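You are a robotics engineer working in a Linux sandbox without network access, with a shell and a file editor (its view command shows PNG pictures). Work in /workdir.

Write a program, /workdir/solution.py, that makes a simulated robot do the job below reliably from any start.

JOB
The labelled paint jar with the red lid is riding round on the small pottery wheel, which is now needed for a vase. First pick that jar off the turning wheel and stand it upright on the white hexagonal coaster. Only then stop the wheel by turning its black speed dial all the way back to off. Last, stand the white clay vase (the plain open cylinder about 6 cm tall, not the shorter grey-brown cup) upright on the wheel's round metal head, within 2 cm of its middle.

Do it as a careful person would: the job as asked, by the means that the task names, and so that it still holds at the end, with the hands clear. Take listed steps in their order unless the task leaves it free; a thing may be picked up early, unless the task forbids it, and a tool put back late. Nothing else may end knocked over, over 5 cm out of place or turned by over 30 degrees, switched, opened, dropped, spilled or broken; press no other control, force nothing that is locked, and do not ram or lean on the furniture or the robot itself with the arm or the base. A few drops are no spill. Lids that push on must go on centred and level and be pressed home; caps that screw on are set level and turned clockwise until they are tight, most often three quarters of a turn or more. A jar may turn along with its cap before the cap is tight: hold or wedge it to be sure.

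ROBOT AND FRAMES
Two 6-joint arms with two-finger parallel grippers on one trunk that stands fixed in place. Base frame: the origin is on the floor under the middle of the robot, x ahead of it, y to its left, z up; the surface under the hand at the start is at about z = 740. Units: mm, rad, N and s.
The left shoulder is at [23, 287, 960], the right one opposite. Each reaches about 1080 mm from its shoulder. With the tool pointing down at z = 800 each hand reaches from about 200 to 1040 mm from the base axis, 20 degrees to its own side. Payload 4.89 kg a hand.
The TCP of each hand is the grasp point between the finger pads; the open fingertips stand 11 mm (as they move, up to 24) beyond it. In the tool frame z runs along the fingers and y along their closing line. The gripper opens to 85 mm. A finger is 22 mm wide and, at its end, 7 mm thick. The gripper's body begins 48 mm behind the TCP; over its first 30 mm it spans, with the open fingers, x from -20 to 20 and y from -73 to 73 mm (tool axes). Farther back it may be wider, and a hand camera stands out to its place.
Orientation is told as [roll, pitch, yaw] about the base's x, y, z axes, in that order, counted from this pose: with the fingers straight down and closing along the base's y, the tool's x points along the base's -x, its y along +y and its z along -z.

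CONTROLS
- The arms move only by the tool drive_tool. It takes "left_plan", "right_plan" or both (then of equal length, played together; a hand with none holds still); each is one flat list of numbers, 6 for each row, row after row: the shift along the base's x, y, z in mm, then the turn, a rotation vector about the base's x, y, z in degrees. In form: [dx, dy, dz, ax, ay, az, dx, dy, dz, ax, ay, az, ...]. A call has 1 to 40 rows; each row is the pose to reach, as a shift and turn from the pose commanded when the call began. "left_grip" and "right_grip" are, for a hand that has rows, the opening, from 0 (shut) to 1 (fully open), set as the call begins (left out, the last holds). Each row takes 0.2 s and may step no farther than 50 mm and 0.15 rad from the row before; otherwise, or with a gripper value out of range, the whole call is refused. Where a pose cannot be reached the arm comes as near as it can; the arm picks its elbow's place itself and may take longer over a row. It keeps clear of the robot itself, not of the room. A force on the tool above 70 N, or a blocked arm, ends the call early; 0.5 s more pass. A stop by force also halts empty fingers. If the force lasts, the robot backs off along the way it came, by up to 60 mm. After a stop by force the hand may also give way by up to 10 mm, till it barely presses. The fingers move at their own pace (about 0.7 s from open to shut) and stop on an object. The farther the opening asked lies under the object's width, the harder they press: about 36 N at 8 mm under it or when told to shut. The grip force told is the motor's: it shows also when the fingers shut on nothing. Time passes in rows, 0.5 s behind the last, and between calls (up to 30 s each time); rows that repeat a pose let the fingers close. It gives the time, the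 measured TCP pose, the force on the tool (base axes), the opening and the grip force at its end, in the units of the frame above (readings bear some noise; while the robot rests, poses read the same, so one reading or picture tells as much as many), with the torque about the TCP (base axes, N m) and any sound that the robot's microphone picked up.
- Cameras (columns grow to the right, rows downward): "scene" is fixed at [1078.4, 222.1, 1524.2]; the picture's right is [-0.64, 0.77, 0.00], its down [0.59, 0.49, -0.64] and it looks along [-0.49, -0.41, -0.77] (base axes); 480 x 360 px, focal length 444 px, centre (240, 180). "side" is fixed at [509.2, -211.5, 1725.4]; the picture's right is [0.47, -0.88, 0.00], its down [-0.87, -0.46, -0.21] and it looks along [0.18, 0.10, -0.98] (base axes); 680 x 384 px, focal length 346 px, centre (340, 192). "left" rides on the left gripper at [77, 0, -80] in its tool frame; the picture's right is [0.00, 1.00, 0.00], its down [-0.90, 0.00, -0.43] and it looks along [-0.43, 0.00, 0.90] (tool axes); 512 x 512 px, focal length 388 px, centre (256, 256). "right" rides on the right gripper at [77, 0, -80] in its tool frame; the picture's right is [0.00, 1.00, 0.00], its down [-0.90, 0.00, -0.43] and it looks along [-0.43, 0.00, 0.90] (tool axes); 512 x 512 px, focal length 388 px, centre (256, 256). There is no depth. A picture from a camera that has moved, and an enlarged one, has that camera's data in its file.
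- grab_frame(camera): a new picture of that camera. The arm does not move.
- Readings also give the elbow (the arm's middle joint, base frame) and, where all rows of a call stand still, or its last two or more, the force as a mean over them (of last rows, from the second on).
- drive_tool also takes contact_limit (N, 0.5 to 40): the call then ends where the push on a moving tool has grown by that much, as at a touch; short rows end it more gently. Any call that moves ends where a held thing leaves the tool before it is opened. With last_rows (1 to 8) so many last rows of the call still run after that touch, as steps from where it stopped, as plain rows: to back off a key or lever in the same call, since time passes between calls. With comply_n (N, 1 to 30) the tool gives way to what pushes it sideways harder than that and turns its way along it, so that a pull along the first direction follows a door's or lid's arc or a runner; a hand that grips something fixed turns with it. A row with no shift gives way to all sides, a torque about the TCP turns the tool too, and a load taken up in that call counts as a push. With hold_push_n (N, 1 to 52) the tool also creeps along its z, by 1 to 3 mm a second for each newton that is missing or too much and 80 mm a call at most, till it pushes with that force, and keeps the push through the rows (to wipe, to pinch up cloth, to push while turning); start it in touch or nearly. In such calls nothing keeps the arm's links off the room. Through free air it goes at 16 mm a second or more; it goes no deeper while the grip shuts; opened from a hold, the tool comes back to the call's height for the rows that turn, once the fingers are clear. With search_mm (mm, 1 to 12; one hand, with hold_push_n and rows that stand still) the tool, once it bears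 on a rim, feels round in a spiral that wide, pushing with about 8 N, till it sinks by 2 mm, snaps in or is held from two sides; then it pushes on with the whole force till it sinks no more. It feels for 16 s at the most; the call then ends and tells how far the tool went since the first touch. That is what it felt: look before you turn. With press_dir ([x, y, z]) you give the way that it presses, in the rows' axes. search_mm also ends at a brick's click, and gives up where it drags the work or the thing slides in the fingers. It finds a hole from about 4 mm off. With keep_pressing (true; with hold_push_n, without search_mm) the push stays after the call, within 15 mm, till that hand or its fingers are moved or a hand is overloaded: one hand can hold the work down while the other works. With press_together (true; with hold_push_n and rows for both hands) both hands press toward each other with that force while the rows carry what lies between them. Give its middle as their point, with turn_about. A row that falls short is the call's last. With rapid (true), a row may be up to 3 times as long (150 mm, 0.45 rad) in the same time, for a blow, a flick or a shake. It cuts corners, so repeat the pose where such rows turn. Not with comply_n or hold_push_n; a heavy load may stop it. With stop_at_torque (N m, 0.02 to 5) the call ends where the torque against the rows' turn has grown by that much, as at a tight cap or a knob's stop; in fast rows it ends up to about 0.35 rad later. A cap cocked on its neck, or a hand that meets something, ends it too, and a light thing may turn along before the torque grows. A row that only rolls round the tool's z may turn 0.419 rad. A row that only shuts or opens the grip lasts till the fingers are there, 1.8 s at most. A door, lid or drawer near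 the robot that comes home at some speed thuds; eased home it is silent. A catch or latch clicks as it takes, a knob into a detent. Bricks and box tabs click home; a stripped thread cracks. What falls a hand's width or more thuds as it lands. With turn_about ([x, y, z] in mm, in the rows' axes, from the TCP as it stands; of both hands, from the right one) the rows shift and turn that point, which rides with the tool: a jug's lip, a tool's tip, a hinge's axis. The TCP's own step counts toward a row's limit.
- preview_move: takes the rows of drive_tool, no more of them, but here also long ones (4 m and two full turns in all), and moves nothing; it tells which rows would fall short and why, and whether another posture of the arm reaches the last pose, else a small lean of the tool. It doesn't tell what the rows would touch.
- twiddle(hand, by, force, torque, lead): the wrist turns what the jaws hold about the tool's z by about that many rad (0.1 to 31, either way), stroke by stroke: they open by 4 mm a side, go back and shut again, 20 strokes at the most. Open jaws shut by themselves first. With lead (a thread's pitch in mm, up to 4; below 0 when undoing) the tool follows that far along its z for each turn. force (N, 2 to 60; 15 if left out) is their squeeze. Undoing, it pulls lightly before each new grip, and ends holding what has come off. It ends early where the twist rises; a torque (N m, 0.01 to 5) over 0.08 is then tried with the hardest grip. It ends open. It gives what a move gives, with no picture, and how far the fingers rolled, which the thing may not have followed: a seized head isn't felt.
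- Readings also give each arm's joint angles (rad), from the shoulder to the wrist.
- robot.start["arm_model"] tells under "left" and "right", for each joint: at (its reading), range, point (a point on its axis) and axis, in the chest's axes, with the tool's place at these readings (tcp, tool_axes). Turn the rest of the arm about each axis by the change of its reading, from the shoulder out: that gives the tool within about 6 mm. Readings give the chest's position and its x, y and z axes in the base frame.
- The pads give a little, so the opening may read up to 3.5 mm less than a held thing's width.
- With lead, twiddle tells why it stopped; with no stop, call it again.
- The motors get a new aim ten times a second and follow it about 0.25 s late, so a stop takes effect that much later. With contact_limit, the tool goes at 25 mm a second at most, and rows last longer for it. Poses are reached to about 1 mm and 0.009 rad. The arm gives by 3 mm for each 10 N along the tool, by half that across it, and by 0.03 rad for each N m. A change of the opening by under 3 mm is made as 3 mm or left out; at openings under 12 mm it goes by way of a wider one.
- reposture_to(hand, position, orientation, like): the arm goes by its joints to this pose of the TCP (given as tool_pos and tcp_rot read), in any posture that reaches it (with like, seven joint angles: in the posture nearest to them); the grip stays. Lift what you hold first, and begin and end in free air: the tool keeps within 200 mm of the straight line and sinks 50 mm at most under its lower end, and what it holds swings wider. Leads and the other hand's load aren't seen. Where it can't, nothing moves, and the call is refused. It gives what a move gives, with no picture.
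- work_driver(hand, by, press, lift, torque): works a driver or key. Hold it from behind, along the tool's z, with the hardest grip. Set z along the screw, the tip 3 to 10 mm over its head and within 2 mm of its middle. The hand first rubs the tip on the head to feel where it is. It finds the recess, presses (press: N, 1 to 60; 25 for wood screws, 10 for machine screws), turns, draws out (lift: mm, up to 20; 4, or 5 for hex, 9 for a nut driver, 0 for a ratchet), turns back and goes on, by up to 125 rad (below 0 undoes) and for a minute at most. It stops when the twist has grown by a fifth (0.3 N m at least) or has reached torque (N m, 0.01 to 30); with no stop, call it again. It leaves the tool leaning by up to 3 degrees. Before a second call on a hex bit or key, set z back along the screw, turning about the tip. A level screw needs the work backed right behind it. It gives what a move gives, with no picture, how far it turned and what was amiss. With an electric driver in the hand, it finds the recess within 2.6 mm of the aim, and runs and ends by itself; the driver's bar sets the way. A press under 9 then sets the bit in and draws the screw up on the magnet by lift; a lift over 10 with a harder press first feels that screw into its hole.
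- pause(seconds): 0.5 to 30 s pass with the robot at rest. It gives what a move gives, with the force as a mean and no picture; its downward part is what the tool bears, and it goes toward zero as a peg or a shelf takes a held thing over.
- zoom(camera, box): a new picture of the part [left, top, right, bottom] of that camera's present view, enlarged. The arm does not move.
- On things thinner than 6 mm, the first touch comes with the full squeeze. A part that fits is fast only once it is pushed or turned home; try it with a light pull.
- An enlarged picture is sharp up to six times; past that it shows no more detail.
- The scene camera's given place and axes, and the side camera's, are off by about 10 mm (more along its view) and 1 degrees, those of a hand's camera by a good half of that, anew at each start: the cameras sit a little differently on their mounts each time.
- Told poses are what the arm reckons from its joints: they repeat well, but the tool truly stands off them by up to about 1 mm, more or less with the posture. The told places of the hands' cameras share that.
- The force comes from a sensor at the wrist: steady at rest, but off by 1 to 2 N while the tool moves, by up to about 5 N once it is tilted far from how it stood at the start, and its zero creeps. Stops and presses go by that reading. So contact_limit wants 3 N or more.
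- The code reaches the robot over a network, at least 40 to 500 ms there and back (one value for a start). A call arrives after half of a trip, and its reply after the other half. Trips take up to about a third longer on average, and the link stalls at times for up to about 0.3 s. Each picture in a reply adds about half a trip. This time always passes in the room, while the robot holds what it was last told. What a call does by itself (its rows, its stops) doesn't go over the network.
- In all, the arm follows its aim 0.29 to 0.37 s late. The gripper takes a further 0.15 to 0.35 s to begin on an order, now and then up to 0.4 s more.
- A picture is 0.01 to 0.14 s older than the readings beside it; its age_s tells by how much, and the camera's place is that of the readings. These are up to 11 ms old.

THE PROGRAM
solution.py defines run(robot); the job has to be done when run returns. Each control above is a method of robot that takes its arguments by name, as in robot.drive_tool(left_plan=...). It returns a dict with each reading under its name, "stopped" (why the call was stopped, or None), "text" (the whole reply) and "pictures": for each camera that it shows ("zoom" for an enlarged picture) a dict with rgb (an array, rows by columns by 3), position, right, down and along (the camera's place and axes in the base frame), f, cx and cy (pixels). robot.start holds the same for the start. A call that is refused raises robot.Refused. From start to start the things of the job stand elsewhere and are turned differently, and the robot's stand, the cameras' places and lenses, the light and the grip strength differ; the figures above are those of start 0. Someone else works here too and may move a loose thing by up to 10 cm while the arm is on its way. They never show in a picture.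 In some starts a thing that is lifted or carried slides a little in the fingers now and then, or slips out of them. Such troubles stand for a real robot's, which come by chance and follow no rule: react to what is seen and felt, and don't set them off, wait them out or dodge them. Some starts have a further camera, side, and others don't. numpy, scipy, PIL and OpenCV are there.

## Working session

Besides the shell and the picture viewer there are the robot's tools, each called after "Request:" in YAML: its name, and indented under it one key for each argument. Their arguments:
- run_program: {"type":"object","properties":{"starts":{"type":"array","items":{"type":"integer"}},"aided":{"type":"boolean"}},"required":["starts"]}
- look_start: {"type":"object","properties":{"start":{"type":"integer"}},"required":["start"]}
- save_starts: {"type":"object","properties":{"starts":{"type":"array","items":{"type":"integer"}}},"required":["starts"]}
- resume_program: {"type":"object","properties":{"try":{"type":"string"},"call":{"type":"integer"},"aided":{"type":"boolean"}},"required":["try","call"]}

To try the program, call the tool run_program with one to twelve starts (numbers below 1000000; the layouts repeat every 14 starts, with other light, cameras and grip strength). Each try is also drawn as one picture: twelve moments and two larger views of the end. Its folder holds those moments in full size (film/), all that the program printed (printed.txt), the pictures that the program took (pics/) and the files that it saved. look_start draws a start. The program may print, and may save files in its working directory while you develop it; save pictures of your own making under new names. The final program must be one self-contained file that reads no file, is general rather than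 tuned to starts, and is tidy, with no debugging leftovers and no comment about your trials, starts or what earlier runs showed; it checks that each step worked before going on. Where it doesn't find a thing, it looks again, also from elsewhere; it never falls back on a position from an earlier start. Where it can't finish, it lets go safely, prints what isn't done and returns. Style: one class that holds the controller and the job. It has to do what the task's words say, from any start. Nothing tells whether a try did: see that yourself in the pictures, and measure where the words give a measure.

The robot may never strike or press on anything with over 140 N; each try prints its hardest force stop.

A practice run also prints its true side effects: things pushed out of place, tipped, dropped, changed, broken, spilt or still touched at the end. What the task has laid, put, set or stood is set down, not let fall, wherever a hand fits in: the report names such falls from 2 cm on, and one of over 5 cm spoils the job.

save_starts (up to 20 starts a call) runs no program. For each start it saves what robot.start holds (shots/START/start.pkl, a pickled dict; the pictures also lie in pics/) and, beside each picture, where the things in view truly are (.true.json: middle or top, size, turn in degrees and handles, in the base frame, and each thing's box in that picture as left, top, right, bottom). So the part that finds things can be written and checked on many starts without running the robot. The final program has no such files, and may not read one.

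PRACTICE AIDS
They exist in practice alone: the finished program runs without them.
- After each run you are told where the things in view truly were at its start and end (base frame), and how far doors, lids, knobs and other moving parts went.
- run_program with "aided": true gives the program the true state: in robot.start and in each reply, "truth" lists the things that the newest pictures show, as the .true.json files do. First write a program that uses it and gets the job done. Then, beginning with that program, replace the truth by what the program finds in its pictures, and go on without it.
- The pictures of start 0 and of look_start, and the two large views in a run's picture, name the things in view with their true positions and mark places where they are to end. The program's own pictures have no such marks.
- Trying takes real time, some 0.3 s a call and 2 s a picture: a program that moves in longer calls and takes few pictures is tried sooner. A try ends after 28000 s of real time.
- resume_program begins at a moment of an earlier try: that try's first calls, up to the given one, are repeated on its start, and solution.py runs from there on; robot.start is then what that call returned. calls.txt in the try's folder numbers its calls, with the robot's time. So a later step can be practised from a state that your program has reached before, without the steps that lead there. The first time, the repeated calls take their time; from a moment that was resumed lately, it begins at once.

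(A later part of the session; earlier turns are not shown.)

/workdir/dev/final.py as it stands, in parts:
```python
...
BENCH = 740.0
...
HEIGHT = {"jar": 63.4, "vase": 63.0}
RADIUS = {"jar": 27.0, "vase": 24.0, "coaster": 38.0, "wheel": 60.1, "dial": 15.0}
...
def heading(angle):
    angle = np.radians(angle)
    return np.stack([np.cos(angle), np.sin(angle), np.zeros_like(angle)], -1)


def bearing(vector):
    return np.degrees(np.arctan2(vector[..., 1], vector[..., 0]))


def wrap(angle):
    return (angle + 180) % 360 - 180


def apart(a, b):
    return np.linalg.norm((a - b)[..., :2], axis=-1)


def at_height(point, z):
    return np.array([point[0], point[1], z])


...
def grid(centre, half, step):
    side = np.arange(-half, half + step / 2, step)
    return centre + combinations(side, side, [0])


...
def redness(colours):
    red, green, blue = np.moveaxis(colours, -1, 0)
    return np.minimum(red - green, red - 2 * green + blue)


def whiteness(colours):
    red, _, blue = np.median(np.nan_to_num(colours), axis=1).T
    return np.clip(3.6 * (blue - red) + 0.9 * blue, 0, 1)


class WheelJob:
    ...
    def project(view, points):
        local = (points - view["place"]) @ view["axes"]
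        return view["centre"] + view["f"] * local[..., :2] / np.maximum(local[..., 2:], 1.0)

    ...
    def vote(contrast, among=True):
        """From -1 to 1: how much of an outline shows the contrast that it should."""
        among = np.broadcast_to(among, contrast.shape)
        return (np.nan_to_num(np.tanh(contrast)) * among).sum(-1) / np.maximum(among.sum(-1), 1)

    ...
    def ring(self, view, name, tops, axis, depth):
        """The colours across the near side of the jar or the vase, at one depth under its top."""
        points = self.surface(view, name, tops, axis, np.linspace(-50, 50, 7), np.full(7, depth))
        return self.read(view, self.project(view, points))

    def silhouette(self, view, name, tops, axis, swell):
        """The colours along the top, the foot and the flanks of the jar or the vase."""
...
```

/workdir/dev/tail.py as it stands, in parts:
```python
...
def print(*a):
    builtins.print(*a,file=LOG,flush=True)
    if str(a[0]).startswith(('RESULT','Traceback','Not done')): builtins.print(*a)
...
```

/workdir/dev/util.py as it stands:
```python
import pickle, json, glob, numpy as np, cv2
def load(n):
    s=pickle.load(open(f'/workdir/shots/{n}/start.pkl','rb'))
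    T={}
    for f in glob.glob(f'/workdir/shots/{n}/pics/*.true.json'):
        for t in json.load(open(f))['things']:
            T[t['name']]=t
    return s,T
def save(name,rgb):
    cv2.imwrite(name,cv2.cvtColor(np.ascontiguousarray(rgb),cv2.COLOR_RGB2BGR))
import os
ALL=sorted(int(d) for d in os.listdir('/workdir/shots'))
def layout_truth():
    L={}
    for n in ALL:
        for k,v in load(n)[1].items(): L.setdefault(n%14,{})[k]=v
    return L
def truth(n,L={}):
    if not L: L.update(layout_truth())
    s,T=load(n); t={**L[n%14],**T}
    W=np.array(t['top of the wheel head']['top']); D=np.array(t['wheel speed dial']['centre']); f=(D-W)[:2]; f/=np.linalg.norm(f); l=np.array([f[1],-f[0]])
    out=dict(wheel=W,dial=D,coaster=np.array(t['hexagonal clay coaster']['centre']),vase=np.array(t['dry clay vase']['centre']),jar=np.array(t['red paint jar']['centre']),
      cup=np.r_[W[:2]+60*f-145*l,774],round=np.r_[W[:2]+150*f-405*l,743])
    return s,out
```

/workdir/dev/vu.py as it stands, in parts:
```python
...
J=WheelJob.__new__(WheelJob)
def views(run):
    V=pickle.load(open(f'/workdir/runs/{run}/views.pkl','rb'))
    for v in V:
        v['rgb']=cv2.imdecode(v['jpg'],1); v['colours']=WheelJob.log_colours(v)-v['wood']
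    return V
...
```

Request:
run_program:
  starts: [18,19,20,16,25,26,14]
  aided: true

```text
start 18: the program ran to its end; ended at 1496 s after 433 calls; force stops 0; side effects: none; picture: runs/017_start18/film.png
truly, at the start (base frame, mm): red paint jar middle [986.0, -73.0, 872.0], turned 49.0 degrees; hexagonal clay coaster middle [761.0, 221.0, 743.0], turned -162.0 degrees; wheel speed dial middle [902.0, -11.0, 794.0], turned to 60.0 degrees (shut 0.0, open 120.0); dry clay vase middle [703.0, 82.0, 771.0], turned -149.0 degrees; top of the wheel head top [976.0, -85.0, 842.0], turned 59.0 degrees; round clay coaster middle [583.0, -266.0, 743.0], turned -135.0 degrees; lump of soft clay middle [498.0, -379.0, 766.0]; unpainted clay star middle [723.0, -264.0, 752.0], turned -135.0 degrees; ware board middle [742.0, -170.0, 744.0], turned -135.0 degrees; damp clay bowl middle [772.0, -206.0, 762.0], turned -135.0 degrees; damp clay tile middle [762.0, -90.0, 752.0], turned -135.0 degrees; canvas board middle [513.0, -400.0, 746.0], turned -135.0 degrees; clay roller middle [555.0, -442.0, 765.0], turned -135.0 degrees; damp clay cup middle [831.0, -145.0, 774.0], turned -135.0 degrees
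truly, at the end (base frame, mm): red paint jar middle [959.0, -92.0, 872.0], turned 82.0 degrees; hexagonal clay coaster middle [761.0, 221.0, 743.0], turned -162.0 degrees; wheel speed dial middle [901.0, -11.0, 794.0], turned to 59.9 degrees (shut 0.0, open 120.0); dry clay vase middle [703.0, 82.0, 771.0], turned -149.0 degrees; top of the wheel head top [976.0, -85.0, 842.0], turned -179.0 degrees; mini pottery wheel middle [955.0, -64.0, 787.0], turned -135.0 degrees; wheel head middle [976.0, -85.0, 838.0], turned to 366795.9 degrees (shut 0.0, open 180.0); red paint jar lid middle [959.0, -92.0, 899.0], turned 82.0 degrees; kitchen scale tare button middle [968.0, 142.0, 759.0], slid to -0.0 (shut 0.0, open 2.0); damp clay tile middle [762.0, -90.0, 752.0], turned -135.0 degrees; damp clay cup middle [831.0, -145.0, 774.0], turned -135.0 degrees; kitchen scale middle [1068.0, 120.0, 749.0], turned -135.0 degrees; ware board middle [742.0, -170.0, 744.0], turned -135.0 degrees; damp clay bowl middle [772.0, -206.0, 762.0], turned -135.0 degrees; water sprayer trigger middle [944.0, -286.0, 920.0], turned to -0.0 degrees (shut 0.0, open 20.0); unpainted clay star middle [723.0, -264.0, 752.0], turned -135.0 degrees
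truly, parts that move: wheel speed dial turns from 0 (shut) to 120 (open) degrees: 60 at the start, -0 to 61.8 on the way, 59.9 at the end; wheel head turns from 0 (shut) to 180 (open) degrees: 5702.3 at the start, 5702.3 to 366796 on the way, 366796 at the end; water sprayer trigger turns from 0 (shut) to 20 (open) degrees: -0 at the start, -0 to -0 on the way, -0 at the end; kitchen scale tare button slides from 0 (shut) to 2 (open) mm: -0 at the start, -0 to -0 on the way, -0 at the end
RESULT trials 12

start 19: the program ran to its end; ended at 1354 s after 409 calls; force stops 0; side effects: none; picture: runs/017_start19/film.png
truly, at the start (base frame, mm): red paint jar middle [742.0, 593.0, 872.0], turned 123.0 degrees; hexagonal clay coaster middle [370.0, 382.0, 743.0], turned 152.0 degrees; wheel speed dial middle [645.0, 580.0, 794.0], turned to 60.0 degrees (shut 0.0, open 120.0); dry clay vase middle [319.0, 619.0, 771.0], turned -59.0 degrees; top of the wheel head top [750.0, 580.0, 842.0], turned 133.0 degrees; lump of soft clay middle [620.0, 34.0, 766.0]; canvas board middle [645.0, 30.0, 746.0], turned -90.0 degrees; clay roller middle [705.0, 30.0, 765.0], turned -90.0 degrees; round clay coaster middle [600.0, 175.0, 743.0], turned -90.0 degrees; damp clay tile middle [603.0, 425.0, 752.0], turned -90.0 degrees; red paint jar lid middle [742.0, 593.0, 899.0], turned 123.0 degrees; wooden modelling spatula middle [815.0, 33.0, 742.0], turned 0.0 degrees; water bowl middle [825.0, 135.0, 768.0], turned -90.0 degrees; kitchen scale tare button middle [584.0, 735.0, 759.0], slid to -0.0 (shut 0.0, open 2.0); care card middle [815.0, -60.0, 740.0], its own corners [[749.0, -94.0, 740.0], [876.0, -103.0, 740.0], [881.0, -27.0, 740.0],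 [754.0, -18.0, 740.0]], 100% lying open; unpainted clay star middle [698.0, 274.0, 752.0], turned -90.0 degrees
truly, at the end (base frame, mm): red paint jar middle [748.0, 598.0, 872.0], turned 104.0 degrees; hexagonal clay coaster middle [370.0, 382.0, 743.0], turned 152.0 degrees; wheel speed dial middle [645.0, 579.0, 794.0], turned to 59.8 degrees (shut 0.0, open 120.0); dry clay vase middle [319.0, 619.0, 771.0], turned -59.0 degrees; top of the wheel head top [750.0, 580.0, 842.0], turned 127.0 degrees; mini pottery wheel middle [720.0, 579.0, 787.0], turned -90.0 degrees; wheel head middle [750.0, 580.0, 838.0], turned to 341497.2 degrees (shut 0.0, open 180.0); red paint jar lid middle [748.0, 598.0, 899.0], turned 104.0 degrees; kitchen scale tare button middle [584.0, 735.0, 759.0], slid to -0.0 (shut 0.0, open 2.0); damp clay tile middle [603.0, 425.0, 752.0], turned -90.0 degrees; damp clay cup middle [690.0, 435.0, 774.0], turned -90.0 degrees; kitchen scale middle [670.0, 790.0, 749.0], turned -90.0 degrees; ware board middle [645.0, 355.0, 744.0], turned -90.0 degrees; damp clay bowl middle [692.0, 350.0, 762.0], turned -90.0 degrees; water sprayer trigger middle [869.0, 415.0, 920.0], turned to -0.0 degrees (shut 0.0, open 20.0); unpainted clay star middle [698.0, 274.0, 752.0], turned -90.0 degrees
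truly, parts that move: wheel speed dial turns from 0 (shut) to 120 (open) degrees: 60 at the start, -0 to 62 on the way, 59.8 at the end; kitchen scale tare button slides from 0 (shut) to 2 (open) mm: -0 at the start, -0 to -0 on the way, -0 at the end; wheel head turns from 0 (shut) to 180 (open) degrees: 4672.7 at the start, 4672.7 to 341497 on the way, 341497 at the end; water sprayer trigger turns from 0 (shut) to 20 (open) degrees: -0 at the start, -0 to -0 on the way, -0 at the end
RESULT trials 12

start 20: the program ran to its end; ended at 1353 s after 409 calls; force stops 0; side effects: none; picture: runs/017_start20/film.png
truly, at the start (base frame, mm): red paint jar middle [689.0, 641.0, 872.0], turned 138.0 degrees; hexagonal clay coaster middle [377.0, 395.0, 743.0], turned -98.0 degrees; wheel speed dial middle [595.0, 630.0, 794.0], turned to 60.0 degrees (shut 0.0, open 120.0); dry clay vase middle [499.0, 606.0, 771.0], turned -168.0 degrees; top of the wheel head top [700.0, 630.0, 842.0], turned 148.0 degrees; red paint jar lid middle [689.0, 641.0, 899.0], turned 138.0 degrees; damp clay tile middle [553.0, 475.0, 752.0], turned -90.0 degrees; wheel head middle [700.0, 630.0, 838.0], turned to 2757.5 degrees (shut 0.0, open 180.0); damp clay cup middle [640.0, 485.0, 774.0], turned -90.0 degrees; mini pottery wheel middle [671.0, 630.0, 787.0], turned -90.0 degrees; ware board middle [595.0, 405.0, 744.0], turned -90.0 degrees; lump of soft clay middle [570.0, 84.0, 766.0]; damp clay bowl middle [642.0, 400.0, 762.0], turned -90.0 degrees; kitchen scale tare button middle [534.0, 785.0, 759.0], slid to -0.0 (shut 0.0, open 2.0); canvas board middle [595.0, 80.0, 746.0], turned -90.0 degrees; clay roller middle [655.0, 80.0, 765.0],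 turned -90.0 degrees
truly, at the end (base frame, mm): red paint jar middle [715.0, 619.0, 872.0], turned 108.0 degrees; hexagonal clay coaster middle [377.0, 395.0, 743.0], turned -98.0 degrees; wheel speed dial middle [595.0, 630.0, 794.0], turned to 59.8 degrees (shut 0.0, open 120.0); dry clay vase middle [499.0, 606.0, 771.0], turned -168.0 degrees; top of the wheel head top [700.0, 630.0, 842.0], turned -78.0 degrees; mini pottery wheel middle [670.0, 630.0, 787.0], turned -90.0 degrees; wheel head middle [700.0, 630.0, 838.0], turned to 342732.0 degrees (shut 0.0, open 180.0); kitchen scale tare button middle [534.0, 785.0, 759.0], slid to -0.0 (shut 0.0, open 2.0); red paint jar lid middle [715.0, 619.0, 899.0], turned 108.0 degrees; damp clay tile middle [553.0, 475.0, 752.0], turned -90.0 degrees; damp clay cup middle [640.0, 485.0, 774.0], turned -90.0 degrees; kitchen scale middle [620.0, 840.0, 749.0], turned -90.0 degrees; ware board middle [595.0, 405.0, 744.0], turned -90.0 degrees; damp clay bowl middle [642.0, 400.0, 762.0], turned -90.0 degrees; water sprayer trigger middle [819.0, 465.0, 920.0], turned to -0.0 degrees (shut 0.0, open 20.0); unpainted clay star middle [648.0, 324.0, 752.0], turned -90.0 degrees
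truly, parts that move: wheel speed dial turns from 0 (shut) to 120 (open) degrees: 60 at the start, -0 to 61.7 on the way, 59.8 at the end; wheel head turns from 0 (shut) to 180 (open) degrees: 2757.5 at the start, 2757.5 to 342732 on the way, 342732 at the end; kitchen scale tare button slides from 0 (shut) to 2 (open) mm: -0 at the start, -0 to -0 on the way, -0 at the end; water sprayer trigger turns from 0 (shut) to 20 (open) degrees: -0 at the start, -0 to -0 on the way, -0 at the end
RESULT trials 12

start 16: the program ran to its end; ended at 1433 s after 409 calls; force stops 0; side effects: none; picture: runs/017_start16/film.png
truly, at the start (base frame, mm): red paint jar middle [685.0, 582.0, 872.0], turned 174.0 degrees; hexagonal clay coaster middle [324.0, 312.0, 743.0], turned -161.0 degrees; wheel speed dial middle [595.0, 580.0, 794.0], turned to 60.0 degrees (shut 0.0, open 120.0); dry clay vase middle [489.0, 608.0, 771.0], turned -36.0 degrees; top of the wheel head top [700.0, 580.0, 842.0], turned -176.0 degrees; lump of soft clay middle [570.0, 34.0, 766.0]; red paint jar lid middle [685.0, 582.0, 899.0], turned 174.0 degrees; canvas board middle [595.0, 30.0, 746.0], turned -90.0 degrees; round clay coaster middle [550.0, 175.0, 743.0], turned -90.0 degrees; clay roller middle [655.0, 30.0, 765.0], turned -90.0 degrees; wheel head middle [700.0, 580.0, 838.0], turned to 2793.5 degrees (shut 0.0, open 180.0); damp clay tile middle [553.0, 425.0, 752.0], turned -90.0 degrees; kitchen scale tare button middle [534.0, 735.0, 759.0], slid to -0.0 (shut 0.0, open 2.0); mini pottery wheel middle [671.0, 580.0, 787.0], turned -90.0 degrees; damp clay cup middle [640.0, 435.0, 774.0], turned -90.0 degrees; unpainted clay star middle [648.0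, 274.0, 752.0], turned -90.0 degrees
truly, at the end (base frame, mm): red paint jar middle [715.0, 573.0, 872.0], turned 137.0 degrees; hexagonal clay coaster middle [324.0, 312.0, 743.0], turned -161.0 degrees; wheel speed dial middle [594.0, 578.0, 794.0], turned to 60.0 degrees (shut 0.0, open 120.0); dry clay vase middle [489.0, 608.0, 771.0], turned -36.0 degrees; top of the wheel head top [699.0, 579.0, 842.0], turned 119.0 degrees; mini pottery wheel middle [669.0, 579.0, 787.0], turned -89.0 degrees; wheel head middle [699.0, 579.0, 838.0], turned to 358408.0 degrees (shut 0.0, open 180.0); kitchen scale tare button middle [534.0, 735.0, 759.0], slid to -0.0 (shut 0.0, open 2.0); red paint jar lid middle [715.0, 573.0, 899.0], turned 137.0 degrees; damp clay tile middle [553.0, 425.0, 752.0], turned -90.0 degrees; damp clay cup middle [640.0, 435.0, 774.0], turned -90.0 degrees; kitchen scale middle [620.0, 790.0, 749.0], turned -90.0 degrees; ware board middle [595.0, 355.0, 744.0], turned -90.0 degrees; damp clay bowl middle [642.0, 350.0, 762.0], turned -90.0 degrees; water sprayer trigger middle [819.0, 415.0, 920.0], turned to -0.0 degrees (shut 0.0, open 20.0); unpainted clay star middle [648.0, 274.0, 752.0], turned -90.0 degrees
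truly, parts that move: wheel speed dial turns from 0 (shut) to 120 (open) degrees: 60 at the start, -0 to 62.7 on the way, 60 at the end; wheel head turns from 0 (shut) to 180 (open) degrees: 2793.5 at the start, 2793.5 to 358408 on the way, 358408 at the end; kitchen scale tare button slides from 0 (shut) to 2 (open) mm: -0 at the start, -0 to -0 on the way, -0 at the end; water sprayer trigger turns from 0 (shut) to 20 (open) degrees: -0 at the start, -0 to -0 on the way, -0 at the end
RESULT trials 12

start 25: the program ran to its end; ended at 1582 s after 433 calls; force stops 0; side effects: none; picture: runs/017_start25/film.png
truly, at the start (base frame, mm): red paint jar middle [991.0, -79.0, 872.0], turned 21.0 degrees; hexagonal clay coaster middle [508.0, -68.0, 743.0], turned -90.0 degrees; wheel speed dial middle [902.0, -10.0, 794.0], turned to 60.0 degrees (shut 0.0, open 120.0); dry clay vase middle [617.0, 164.0, 771.0], turned 90.0 degrees; top of the wheel head top [976.0, -85.0, 842.0], turned 31.0 degrees; round clay coaster middle [583.0, -265.0, 743.0], turned -135.0 degrees; unpainted clay star middle [723.0, -264.0, 752.0], turned -135.0 degrees; lump of soft clay middle [498.0, -378.0, 766.0]; damp clay bowl middle [772.0, -206.0, 762.0], turned -135.0 degrees; ware board middle [742.0, -170.0, 744.0], turned -135.0 degrees; clay roller middle [555.0, -442.0, 765.0], turned -135.0 degrees; canvas board middle [513.0, -399.0, 746.0], turned -135.0 degrees; water bowl middle [714.0, -452.0, 768.0], turned -135.0 degrees; water sprayer trigger middle [944.0, -286.0, 920.0], turned to -0.0 degrees (shut 0.0, open 20.0); damp clay tile middle [762.0, -90.0, 752.0], turned -135.0 degrees; damp clay cup middle [831.0, -144.0, 774.0], turned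 -135.0 degrees
truly, at the end (base frame, mm): red paint jar middle [985.0, -100.0, 872.0], turned 152.0 degrees; hexagonal clay coaster middle [508.0, -68.0, 743.0], turned -90.0 degrees; wheel speed dial middle [902.0, -10.0, 794.0], turned to 59.8 degrees (shut 0.0, open 120.0); dry clay vase middle [617.0, 164.0, 771.0], turned 90.0 degrees; top of the wheel head top [976.0, -85.0, 842.0], turned -25.0 degrees; mini pottery wheel middle [955.0, -64.0, 787.0], turned -135.0 degrees; wheel head middle [976.0, -85.0, 838.0], turned to 385670.1 degrees (shut 0.0, open 180.0); kitchen scale tare button middle [968.0, 142.0, 759.0], slid to -0.0 (shut 0.0, open 2.0); red paint jar lid middle [985.0, -100.0, 899.0], turned 152.0 degrees; damp clay tile middle [762.0, -90.0, 752.0], turned -135.0 degrees; damp clay cup middle [831.0, -144.0, 774.0], turned -135.0 degrees; kitchen scale middle [1068.0, 120.0, 749.0], turned -135.0 degrees; ware board middle [742.0, -170.0, 744.0], turned -135.0 degrees; damp clay bowl middle [772.0, -206.0, 762.0], turned -135.0 degrees; water sprayer trigger middle [944.0, -286.0, 920.0], turned to -0.0 degrees (shut 0.0, open 20.0); grinding disc middle [1177.0, -41.0, 746.0], turned -135.0 degrees
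truly, parts that move: wheel speed dial turns from 0 (shut) to 120 (open) degrees: 60 at the start, -0 to 61.9 on the way, 59.8 at the end; water sprayer trigger turns from 0 (shut) to 20 (open) degrees: -0 at the start, -0 to -0 on the way, -0 at the end; wheel head turns from 0 (shut) to 180 (open) degrees: 5651.9 at the start, 5651.9 to 385670 on the way, 385670 at the end; kitchen scale tare button slides from 0 (shut) to 2 (open) mm: -0 at the start, -0 to -0 on the way, -0 at the end
RESULT trials 12

start 26: the program ran to its end; ended at 1482 s after 433 calls; force stops 0; side effects: none; picture: runs/017_start26/film.png
truly, at the start (base frame, mm): red paint jar middle [966.0, -73.0, 872.0], turned 132.0 degrees; hexagonal clay coaster middle [668.0, 124.0, 743.0], turned 154.0 degrees; wheel speed dial middle [902.0, -11.0, 794.0], turned to 60.0 degrees (shut 0.0, open 120.0); dry clay vase middle [886.0, 214.0, 771.0], turned 98.0 degrees; top of the wheel head top [976.0, -85.0, 842.0], turned 142.0 degrees; damp clay bowl middle [772.0, -206.0, 762.0], turned -135.0 degrees; unpainted clay star middle [723.0, -264.0, 752.0], turned -135.0 degrees; ware board middle [742.0, -170.0, 744.0], turned -135.0 degrees; water sprayer trigger middle [944.0, -286.0, 920.0], turned to -0.0 degrees (shut 0.0, open 20.0); round clay coaster middle [583.0, -266.0, 743.0], turned -135.0 degrees; damp clay cup middle [831.0, -145.0, 774.0], turned -135.0 degrees; damp clay tile middle [762.0, -90.0, 752.0], turned -135.0 degrees; red paint jar lid middle [966.0, -73.0, 899.0], turned 132.0 degrees; water jug middle [856.0, -368.0, 812.0], turned 115.0 degrees; lump of soft clay middle [498.0, -379.0, 766.0]; wheel head middle [976.0, -85.0, 838.0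], turned to 2797.1 degrees (shut 0.0, open 180.0)
truly, at the end (base frame, mm): red paint jar middle [957.0, -86.0, 872.0], turned 16.0 degrees; hexagonal clay coaster middle [668.0, 124.0, 743.0], turned 154.0 degrees; wheel speed dial middle [901.0, -11.0, 794.0], turned to 59.9 degrees (shut 0.0, open 120.0); dry clay vase middle [886.0, 214.0, 771.0], turned 98.0 degrees; top of the wheel head top [976.0, -85.0, 842.0], turned -127.0 degrees; mini pottery wheel middle [955.0, -64.0, 787.0], turned -135.0 degrees; red paint jar lid middle [957.0, -86.0, 899.0], turned 16.0 degrees; wheel head middle [976.0, -85.0, 838.0], turned to 364327.9 degrees (shut 0.0, open 180.0); kitchen scale tare button middle [968.0, 142.0, 759.0], slid to -0.0 (shut 0.0, open 2.0); damp clay tile middle [762.0, -90.0, 752.0], turned -135.0 degrees; damp clay cup middle [831.0, -145.0, 774.0], turned -135.0 degrees; kitchen scale middle [1068.0, 120.0, 749.0], turned -135.0 degrees; ware board middle [742.0, -170.0, 744.0], turned -135.0 degrees; damp clay bowl middle [772.0, -206.0, 762.0], turned -135.0 degrees; water sprayer trigger middle [944.0, -286.0, 920.0], turned to -0.0 degrees (shut 0.0, open 20.0); unpainted clay star middle [723.0, -264.0, 752.0], turned -135.0 degrees
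truly, parts that move: wheel speed dial turns from 0 (shut) to 120 (open) degrees: 60 at the start, -0 to 61.5 on the way, 59.9 at the end; water sprayer trigger turns from 0 (shut) to 20 (open) degrees: -0 at the start, -0 to -0 on the way, -0 at the end; wheel head turns from 0 (shut) to 180 (open) degrees: 2797.1 at the start, 2797.1 to 364328 on the way, 364328 at the end; kitchen scale tare button slides from 0 (shut) to 2 (open) mm: -0 at the start, -0 to -0 on the way, -0 at the end
RESULT trials 12

start 14: the program ran to its end; ended at 1497 s after 433 calls; force stops 0; side effects: none; picture: runs/017_start14/film.png
truly, at the start (base frame, mm): red paint jar middle [991.0, -157.0, 872.0], turned -5.0 degrees; hexagonal clay coaster middle [541.0, -193.0, 743.0], turned -72.0 degrees; wheel speed dial middle [902.0, -81.0, 794.0], turned to 60.0 degrees (shut 0.0, open 120.0); dry clay vase middle [713.0, -84.0, 771.0], turned -99.0 degrees; top of the wheel head top [976.0, -155.0, 842.0], turned 5.0 degrees; lump of soft clay middle [498.0, -449.0, 766.0]; clay roller middle [555.0, -513.0, 765.0], turned -135.0 degrees; canvas board middle [513.0, -470.0, 746.0], turned -135.0 degrees; round clay coaster middle [584.0, -336.0, 743.0], turned -135.0 degrees; unpainted clay star middle [723.0, -335.0, 752.0], turned -135.0 degrees; water bowl middle [714.0, -523.0, 768.0], turned -135.0 degrees; wooden modelling spatula middle [635.0, -588.0, 742.0], turned -45.0 degrees; damp clay tile middle [762.0, -161.0, 752.0], turned -135.0 degrees
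truly, at the end (base frame, mm): red paint jar middle [992.0, -146.0, 872.0], turned 37.0 degrees; hexagonal clay coaster middle [541.0, -193.0, 743.0], turned -72.0 degrees; wheel speed dial middle [902.0, -81.0, 794.0], turned to 59.9 degrees (shut 0.0, open 120.0); dry clay vase middle [713.0, -84.0, 771.0], turned -99.0 degrees; top of the wheel head top [976.0, -155.0, 842.0], turned 68.0 degrees; mini pottery wheel middle [955.0, -134.0, 787.0], turned -135.0 degrees; wheel head middle [976.0, -155.0, 838.0], turned to 368123.2 degrees (shut 0.0, open 180.0); red paint jar lid middle [992.0, -146.0, 899.0], turned 37.0 degrees; kitchen scale tare button middle [968.0, 72.0, 759.0], slid to -0.0 (shut 0.0, open 2.0); damp clay tile middle [762.0, -161.0, 752.0], turned -135.0 degrees; damp clay cup middle [831.0, -215.0, 774.0], turned -135.0 degrees; kitchen scale middle [1068.0, 50.0, 749.0], turned -135.0 degrees; ware board middle [743.0, -240.0, 744.0], turned -135.0 degrees; damp clay bowl middle [772.0, -277.0, 762.0], turned -135.0 degrees; water sprayer trigger middle [944.0, -356.0, 920.0], turned to -0.0 degrees (shut 0.0, open 20.0); grinding disc middle [1177.0, -112.0, 746.0], turned -135.0 degrees
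truly, parts that move: wheel speed dial turns from 0 (shut) to 120 (open) degrees: 60 at the start, 0 to 61.4 on the way, 59.9 at the end; wheel head turns from 0 (shut) to 180 (open) degrees: 6011.9 at the start, 6011.9 to 368123 on the way, 368123 at the end; water sprayer trigger turns from 0 (shut) to 20 (open) degrees: -0 at the start, -0 to -0 on the way, -0 at the end; kitchen scale tare button slides from 0 (shut) to 2 (open) mm: -0 at the start, -0 to -0 on the way, -0 at the end
RESULT trials 12
```

```bash
cd /workdir; cat > dev/tr2.py <<'EOF'
import sys,glob,numpy as np
for r in sorted(glob.glob('/workdir/runs/'+sys.argv[1])):
    print(r.split('/')[-1]); line=''
    for l in open(r+'/log.txt'):
        if l.startswith('TRIAL {'):
            d=eval(l[6:]); line+=f"e{d['e']:+.1f} "+','.join(f'{o:.0f}' for o in d['orbits'])+f":{d['x']:+.0f}"+(f" TILT{d['jt']}" if d['jt']>1 else '')+(f" OP{d['op']}" if not 50<d['op']<55 else '')+' | '
        elif l.startswith('TRIAL'): line+=l
    print(line)
EOF
python dev/tr2.py '017*'
```

```text
017_start14
e-1.7 16,16,15,16,13,11:+7 | e-1.6 18,17,15,15,12,12:-12 | e-0.2 18,18,16,16,14,12:+12 | e+0.4 19,18,17,15,12,10:+4 | e+1.4 18,18,16,16,12,11:-14 | e+1.2 18,19,17,15,12,10:-1 | e-1.5 18,18,15,15,12,10:+7 | e+0.6 18,19,16,16,13,11:-4 | e-1.7 18,18,15,14,13,12:-6 | e-1.9 18,18,15,14,12,11:+7 | e-0.7 19,20,16,16,13,11:-6 | e-1.5 18,19,15,16,12,12:-6 | 
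017_start16
e+1.4 16,16,16,15,12,11:+1 | e-1.0 19,18,15,15,13,11:-12 | e+0.3 19,19,17,15,14,12:-14 | e+0.9 18,18,16,16,12,11:-13 | e+0.9 19,19,15,16,12,10:+4 | e-0.8 19,18,17,15,11,12:+12 | e-0.3 18,18,16,16,14,11:+15 | e+0.6 18,19,17,15,12,11:-13 | e-1.4 18,18,16,16,13,11:+11 | e+1.9 19,18,15,16,12,10:+1 | e+1.7 18,16,14,14,11,12:-13 | e+1.6 19,17,14,14,10,10:-10 | 
017_start18
e-0.7 17,16,15,16,12,12:+9 | e+0.1 19,19,17,16,13,12:-12 | e-0.7 18,18,16,16,12,11:+12 | e-0.6 18,18,16,15,13,11:+9 | e+1.4 19,19,16,15,11,10:+10 | e-0.1 19,18,17,16,13,12:+16 | e-0.8 18,17,16,16,13,11:+13 | e-0.1 18,18,17,16,12,12:+13 | e+0.5 19,18,16,16,12,11:+3 | e+1.8 18,18,16,15,12,11:+10 | e-0.2 19,18,17,16,12,12:+11 | e+0.9 18,18,16,16,13,12:+11 | 
017_start19
e-2.9 16,16,14,15,11,10:-9 | e+2.2 18,18,15,14,12,9:-5 | e+2.0 19,18,14,14,11,11:-10 | e+0.6 20,20,16,16,13,11:+13 | e-0.0 19,19,16,16,13,11:+8 | e-0.5 18,18,17,16,13,12:+9 | e-0.2 18,18,17,16,13,11:+14 | e-1.2 19,19,16,15,12,10:+13 | e+0.3 18,18,16,15,13,12:+10 | e-1.2 19,19,16,15,12,12:-0 | e+0.7 18,18,16,15,12,12:+3 | e+0.5 18,18,16,16,13,12:-7 | 
017_start20
e-0.6 16,16,16,16,13,12:+14 | e-1.1 18,18,17,17,12,11:-2 | e-0.7 18,18,17,16,13,12:+11 | e-2.3 18,18,15,15,11,11:+11 | e+0.5 18,18,16,16,12,11:+11 | e-0.8 19,19,17,16,14,12:+14 | e+1.7 19,18,16,14,11,10:+10 | e+2.5 18,18,14,14,11,10:+3 | e+1.8 19,19,14,14,11,10:+2 | e-2.8 19,18,15,14,11,10:-11 | e+1.0 18,18,15,15,13,11:+1 | e-0.1 17,17,17,16,13,12:+14 | 
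017_start25
e+2.2 16,16,16,15,12,11:+6 | e+0.9 18,18,16,16,13,11:-13 | e+1.5 18,18,17,15,12,11:+13 | e-0.8 18,18,14,15,11,10:+13 | e+0.2 19,19,16,14,12,11:-6 | e-2.6 18,17,13,13,10,9:+10 | e+0.5 18,19,17,17,14,12:-12 | e+0.8 18,18,16,16,13,11:-12 | e+0.4 18,18,16,16,13,11:-13 | e-0.7 17,18,15,16,12,10:-12 | e-0.5 18,18,15,15,12,10:-10 | e-0.3 19,19,16,16,12,11:-7 | 
017_start26
e-0.5 16,15,16,16,13,12:+14 | e+0.7 19,18,16,16,12,11:+12 | e-0.0 19,19,17,16,13,12:+8 | e-0.2 18,18,16,16,13,12:-3 | e+2.4 18,18,14,14,11,9:+8 | e-1.3 18,18,17,16,12,11:+10 | e-2.4 19,18,16,15,12,11:+8 | e+1.9 18,17,15,14,10,10:+2 | e-1.6 19,18,17,16,14,11:-1 | e+0.7 19,18,16,16,13,11:+3 | e+0.0 18,18,17,16,12,12:-0 | e-0.1 19,18,16,16,12,12:+13 | 
```

```bash
cd /workdir; cat dev/vu.py dev/mont.py; python - <<'EOF'
import sys; sys.path.insert(0,'dev')
import pickle,cv2,numpy as np,glob
ims=[]
for r in ['012_start14','012_start16','012_start19','012_start24','012_start25']:
    vs=[v for v in pickle.load(open(f'runs/{r}/views.pkl','rb')) if 'lying' in v]
    print(r,[(v['lying'][0],round(v['pose'][4])) for v in vs])
    if r in('012_start14','012_start19'):
        for v in vs: ims.append(cv2.resize(cv2.imdecode(v['jpg'],1)[...,::-1],(300,300)))
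while len(ims)%6: ims.append(np.zeros((300,300,3),np.uint8))
cv2.imwrite('dev/m.png',np.vstack([np.hstack(ims[i:i+6]) for i in range(0,len(ims),6)]))
EOF
```

```text
from util import *
from final import *
np.set_printoptions(suppress=True,precision=2,linewidth=170)
J=WheelJob.__new__(WheelJob)
def views(run):
    V=pickle.load(open(f'/workdir/runs/{run}/views.pkl','rb'))
    for v in V:
        v['rgb']=cv2.imdecode(v['jpg'],1); v['colours']=WheelJob.log_colours(v)-v['wood']
    return V
def rings(v,base,prof,u=UP,sc=2,gain=1.6):
    im=cv2.resize(np.clip(v['rgb']*gain,0,255).astype(np.uint8),None,fx=sc,fy=sc,interpolation=cv2.INTER_CUBIC)
    a=np.cross(u,[0.3,0.5,0.1]); a/=np.linalg.norm(a); b=np.cross(u,a); t=np.radians(np.arange(0,360,4))[:,None]
    for h,r in prof:
        p=(J.project(v,base+h*u+r*(np.cos(t)*a+np.sin(t)*b))+0.5)*sc-0.5
        for q in p: cv2.circle(im,(int(round(q[0])),int(round(q[1]))),1,(0,255,0),-1)
    return im
import sys,cv2,numpy as np
out,cols,sz=sys.argv[1],int(sys.argv[2]),int(sys.argv[3])
ims=[]
for f in sys.argv[4:]:
    im=cv2.imread(f); s=sz/max(im.shape[:2]); im=cv2.resize(im,None,fx=s,fy=s,interpolation=cv2.INTER_AREA if s<1 else cv2.INTER_CUBIC)
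    c=np.zeros((sz,sz,3),np.uint8); c[:im.shape[0],:im.shape[1]]=im[:sz,:sz]
    cv2.putText(c,'/'.join(f.split('/')[-3::2])[-30:],(3,14),0,0.45,(0,255,255),1); ims.append(c)
while len(ims)%cols: ims.append(np.zeros((sz,sz,3),np.uint8))
cv2.imwrite(out,np.vstack([np.hstack(ims[i:i+cols]) for i in range(0,len(ims),cols)]))
012_start14 [('jar', 12), ('jar', 15), ('jar', 27), ('jar', 21), ('jar', 15), ('jar', 27), ('vase', -3), ('vase', 0), ('vase', 27), ('vase', -3), ('vase', -3), ('vase', 27)]
012_start16 [('jar', -6), ('jar', -6), ('jar', 27), ('jar', -6), ('jar', -6), ('jar', 27), ('vase', -6), ('vase', -6), ('vase', 27), ('vase', -6), ('vase', -6), ('vase', 27)]
012_start19 [('jar', -6), ('jar', -6), ('jar', 27), ('jar', -6), ('jar', -6), ('jar', 27), ('vase', -6), ('vase', -6), ('vase', 27), ('vase', -6), ('vase', -6), ('vase', 27)]
012_start24 [('jar', -6), ('jar', -6), ('jar', 27), ('jar', -6), ('jar', -6), ('jar', 27), ('vase', -6), ('vase', -3), ('vase', 27), ('vase', -6), ('vase', -3), ('vase', 27)]
012_start25 [('vase', 6), ('vase', 0), ('vase', 27), ('vase', 6), ('vase', 3), ('vase', 27)]
```

View /workdir/dev/m.png

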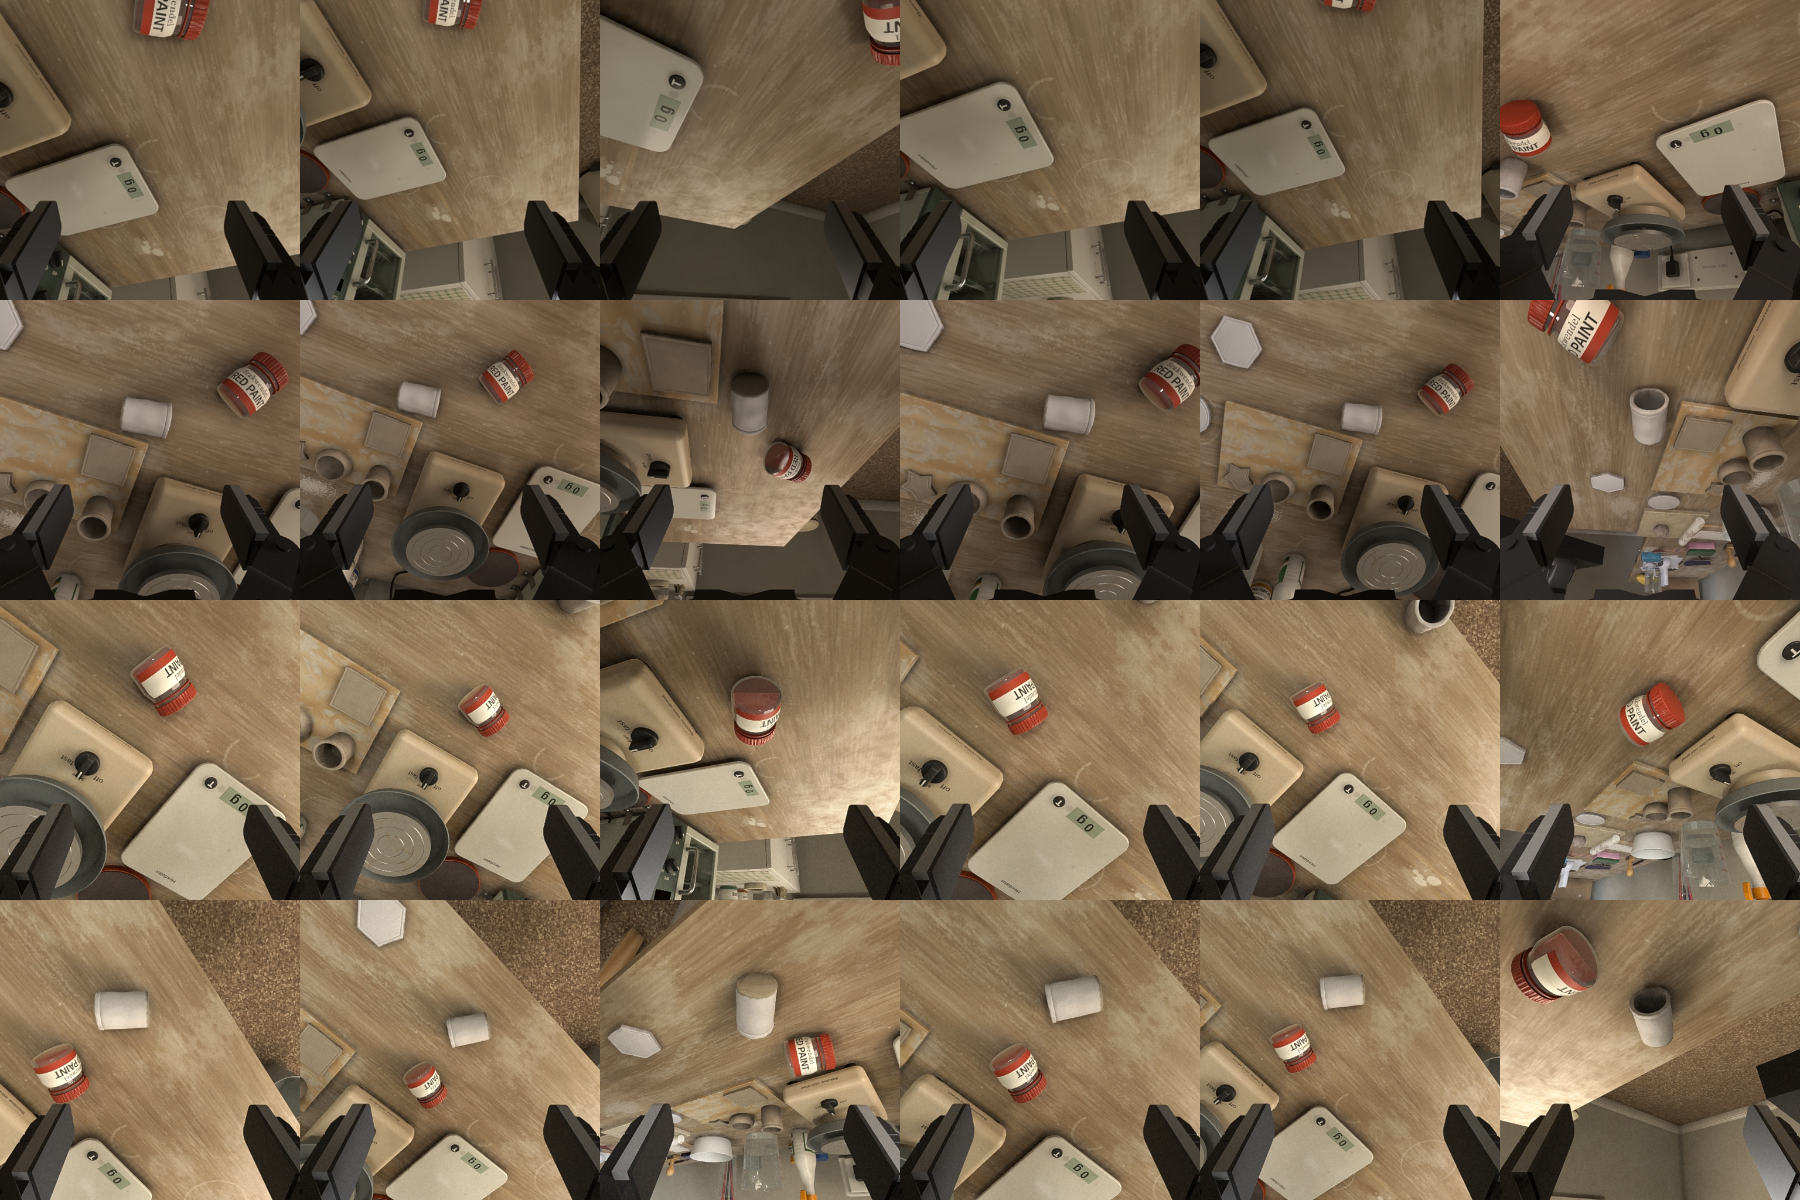

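```bash
cd /workdir/dev; cat > t_ly.py <<'EOF'
from vu import *
import time
N={'jar':'red paint jar','vase':'dry clay vase'}
def parts(view,name,tops,axis,margin):
    inner, outer = (J.silhouette(view, name, tops, axis, swell) for swell in (-margin, margin))
    return inner,outer
def score_lying(self, view, name, tops, axis, margin):
    inner, outer = (self.silhouette(view, name, tops, axis, swell) for swell in (-margin, margin))
    if name == "vase":
        step=(inner-outer)
        sides = self.vote(np.maximum(step[..., 2]/0.15,(step[...,2]-step[...,0])/0.06).reshape(-1, 4, 6))
        body = np.hstack([self.ring(view, name, tops, axis, depth) for depth in (6, 31, 56)])
        return (sides.mean(1)+sides.min(1))/2 * whiteness(body)
    upper, lower, neck = (redness(self.ring(view, name, tops, axis, depth)) for depth in (3, 10, 21))
    lid = self.vote(np.hstack([upper, lower, np.minimum(upper, lower) - neck]) / 0.2)
    return (lid + self.vote(np.abs(inner - outer).max(-1) / 0.2 - 0.3)) / 2
def rough(v,name,point,z,half=170):
    cells=grid(at_height(point,z),half,4.0)
    px=J.project(v,cells); cells=cells[((px>0)&(px<512)).all(1)]
    best=[]
    S=np.array([score_lying(J,v,name,cells+HEIGHT[name]/2*heading(d),heading(d),4.0) for d in np.arange(0,360,15.0)])
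    return cells,S
if __name__=='__main__':
  for r in ['012_start14','012_start16','012_start19','012_start24','012_start25']:
    for v in views(r):
        if 'lying' not in v: continue
        name,az,T=v['lying']; c=np.array(T[N[name]]['centre'])
        t0=time.time(); cells,S=rough(v,name,c,BENCH+RADIUS[name]); s=S.max(0); near=apart(cells,c)<20
        if not near.any(): continue
        i=np.where(near,s,-9).argmax(); j=np.where(apart(cells,c)>45,s,-9).argmax()
        if name=='jar': az=bearing(np.array(T['red paint jar lid']['centre'])-c)
        print(r[-2:],name,'tilt',round(v['pose'][4]),'true %.2f'%s[i],(cells[i]-c).round(),'dir %.0f'%wrap(S[:,i].argmax()*15-az),'| false %.2f'%s[j],cells[j][:2],'%.1fs'%(time.time()-t0))
EOF
python t_ly.py
```

```text
14 jar tilt 12 true 0.58 [2. 2. 0.] dir -0 | false 0.47 [742. 102.] 0.7s
14 jar tilt 15 true 0.58 [2. 2. 0.] dir -0 | false 0.46 [746. 102.] 0.8s
14 jar tilt 27 true 0.42 [ 6. -6.  0.] dir -0 | false 0.38 [766.  98.] 0.4s
14 jar tilt 15 true 0.17 [18.  6.  0.] dir 45 | false 0.26 [794.  90.] 0.6s
14 jar tilt 27 true 0.91 [-2. -2.  0.] dir -0 | false 0.66 [766.   6.] 0.9s
14 vase tilt -3 true 1.00 [-2. -2.  2.] dir 7 | false 0.55 [ 758. -155.] 1.3s
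14 vase tilt 0 true 1.00 [-2. -2.  2.] dir 7 | false 0.65 [ 850. -251.] 1.2s
14 vase tilt 27 true 0.83 [2. 2. 2.] dir 7 | false 0.52 [754. -39.] 1.0s
14 vase tilt -3 true 1.00 [-2. -2.  2.] dir 7 | false 0.59 [ 686. -235.] 1.2s
14 vase tilt -3 true 1.00 [-2. -2.  2.] dir 7 | false 0.52 [ 686. -235.] 1.4s
14 vase tilt 27 true 0.99 [2. 2. 2.] dir 7 | false 0.71 [ 766. -147.] 1.1s
16 jar tilt -6 true 0.95 [2. 2. 0.] dir 8 | false 0.71 [383. 517.] 1.4s
16 jar tilt -6 true 0.94 [2. 2. 0.] dir 8 | false 0.74 [379. 517.] 1.4s
16 jar tilt 27 true 0.88 [ 2. -6.  0.] dir 8 | false 0.63 [379. 513.] 1.1s
16 jar tilt -6 true 0.95 [2. 2. 0.] dir -7 | false 0.68 [371. 521.] 1.0s
16 jar tilt -6 true 0.95 [2. 2. 0.] dir 8 | false 0.73 [371. 521.] 1.5s
16 jar tilt 27 true 0.97 [2. 6. 0.] dir 8 | false 0.68 [383. 529.] 1.2s
16 vase tilt -6 true 1.00 [-2.  2.  1.] dir 4 | false 0.53 [531. 730.] 1.6s
16 vase tilt -6 true 1.00 [2. 2. 1.] dir 4 | false 0.50 [535. 730.] 1.6s
16 vase tilt 27 true 0.96 [-6.  2.  1.] dir 4 | false 0.43 [491. 750.] 1.2s
16 vase tilt -6 true 1.00 [2. 2. 1.] dir 4 | false 0.49 [523. 730.] 1.0s
16 vase tilt -6 true 1.00 [2. 2. 1.] dir 4 | false 0.48 [531. 730.] 1.4s
16 vase tilt 27 true 0.98 [ 2. -2.  1.] dir 4 | false 0.32 [375. 650.] 1.2s
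19 jar tilt -6 true 0.94 [-2.  2.  0.] dir 3 | false 0.68 [529. 647.] 1.0s
19 jar tilt -6 true 0.93 [-2.  2.  0.] dir 3 | false 0.69 [529. 647.] 1.5s
19 jar tilt 27 true 0.89 [ -2. -10.   0.] dir 3 | false 0.71 [529. 643.] 1.3s
19 jar tilt -6 true 0.96 [-2.  2.  0.] dir 3 | false 0.71 [533. 643.] 1.1s
19 jar tilt -6 true 0.95 [-2.  2.  0.] dir 3 | false 0.72 [533. 643.] 1.3s
19 jar tilt 27 true 0.98 [ 2. -2.  0.] dir 3 | false 0.76 [545. 639.] 1.5s
19 vase tilt -6 true 1.00 [ 2. -2.  2.] dir -175 | false 0.55 [560. 661.] 1.2s
19 vase tilt -6 true 0.99 [-2.  2.  2.] dir 5 | false 0.40 [564. 741.] 1.3s
19 vase tilt 27 true 0.95 [ 6. -2.  2.] dir -175 | false 0.52 [360. 413.] 1.1s
19 vase tilt -6 true 0.99 [-2.  2.  2.] dir 5 | false 0.45 [568. 745.] 1.2s
19 vase tilt -6 true 1.00 [-2.  2.  2.] dir 5 | false 0.41 [568. 729.] 1.2s
19 vase tilt 27 true 0.98 [-2.  2.  2.] dir 5 | false 0.43 [372. 625.] 1.1s
24 jar tilt -6 true 0.14 [18.  2.  0.] dir 6 | false 0.26 [705. 131.] 0.4s
24 jar tilt -6 true 0.87 [2. 2. 0.] dir 6 | false 0.72 [641. 211.] 0.6s
24 jar tilt 27 true 0.46 [ 6. -6.  0.] dir 6 | false 0.54 [717. 187.] 0.5s
24 jar tilt -6 true 0.70 [6. 6. 0.] dir -9 | false 0.53 [653. 215.] 0.8s
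24 jar tilt 27 true 0.80 [-2.  2.  0.] dir -9 | false 0.62 [673. 239.] 0.9s
24 vase tilt -6 true 1.00 [2. 2. 1.] dir 169 | false 0.53 [647. -13.] 1.2s
24 vase tilt -3 true 1.00 [2. 2. 1.] dir 169 | false 0.76 [639.  -5.] 1.4s
24 vase tilt 27 true 0.92 [6. 6. 1.] dir 4 | false 0.63 [639. -25.] 1.1s
24 vase tilt -6 true 1.00 [2. 2. 1.] dir 169 | false 0.50 [ 843. -169.] 1.1s
24 vase tilt -3 true 1.00 [2. 2. 1.] dir 169 | false 0.76 [639.  -5.] 1.2s
24 vase tilt 27 true 1.00 [2. 2. 1.] dir -11 | false 0.67 [655.   3.] 1.1s
25 vase tilt 0 true 1.00 [ 2. -2.  1.] dir -0 | false 0.48 [926. -96.] 0.8s
25 vase tilt 3 true 0.58 [10. -2.  1.] dir -0 | false 0.45 [926. -80.] 0.6s
25 vase tilt 27 true 1.00 [2. 2. 1.] dir 180 | false 0.39 [770.  92.] 0.7s
```

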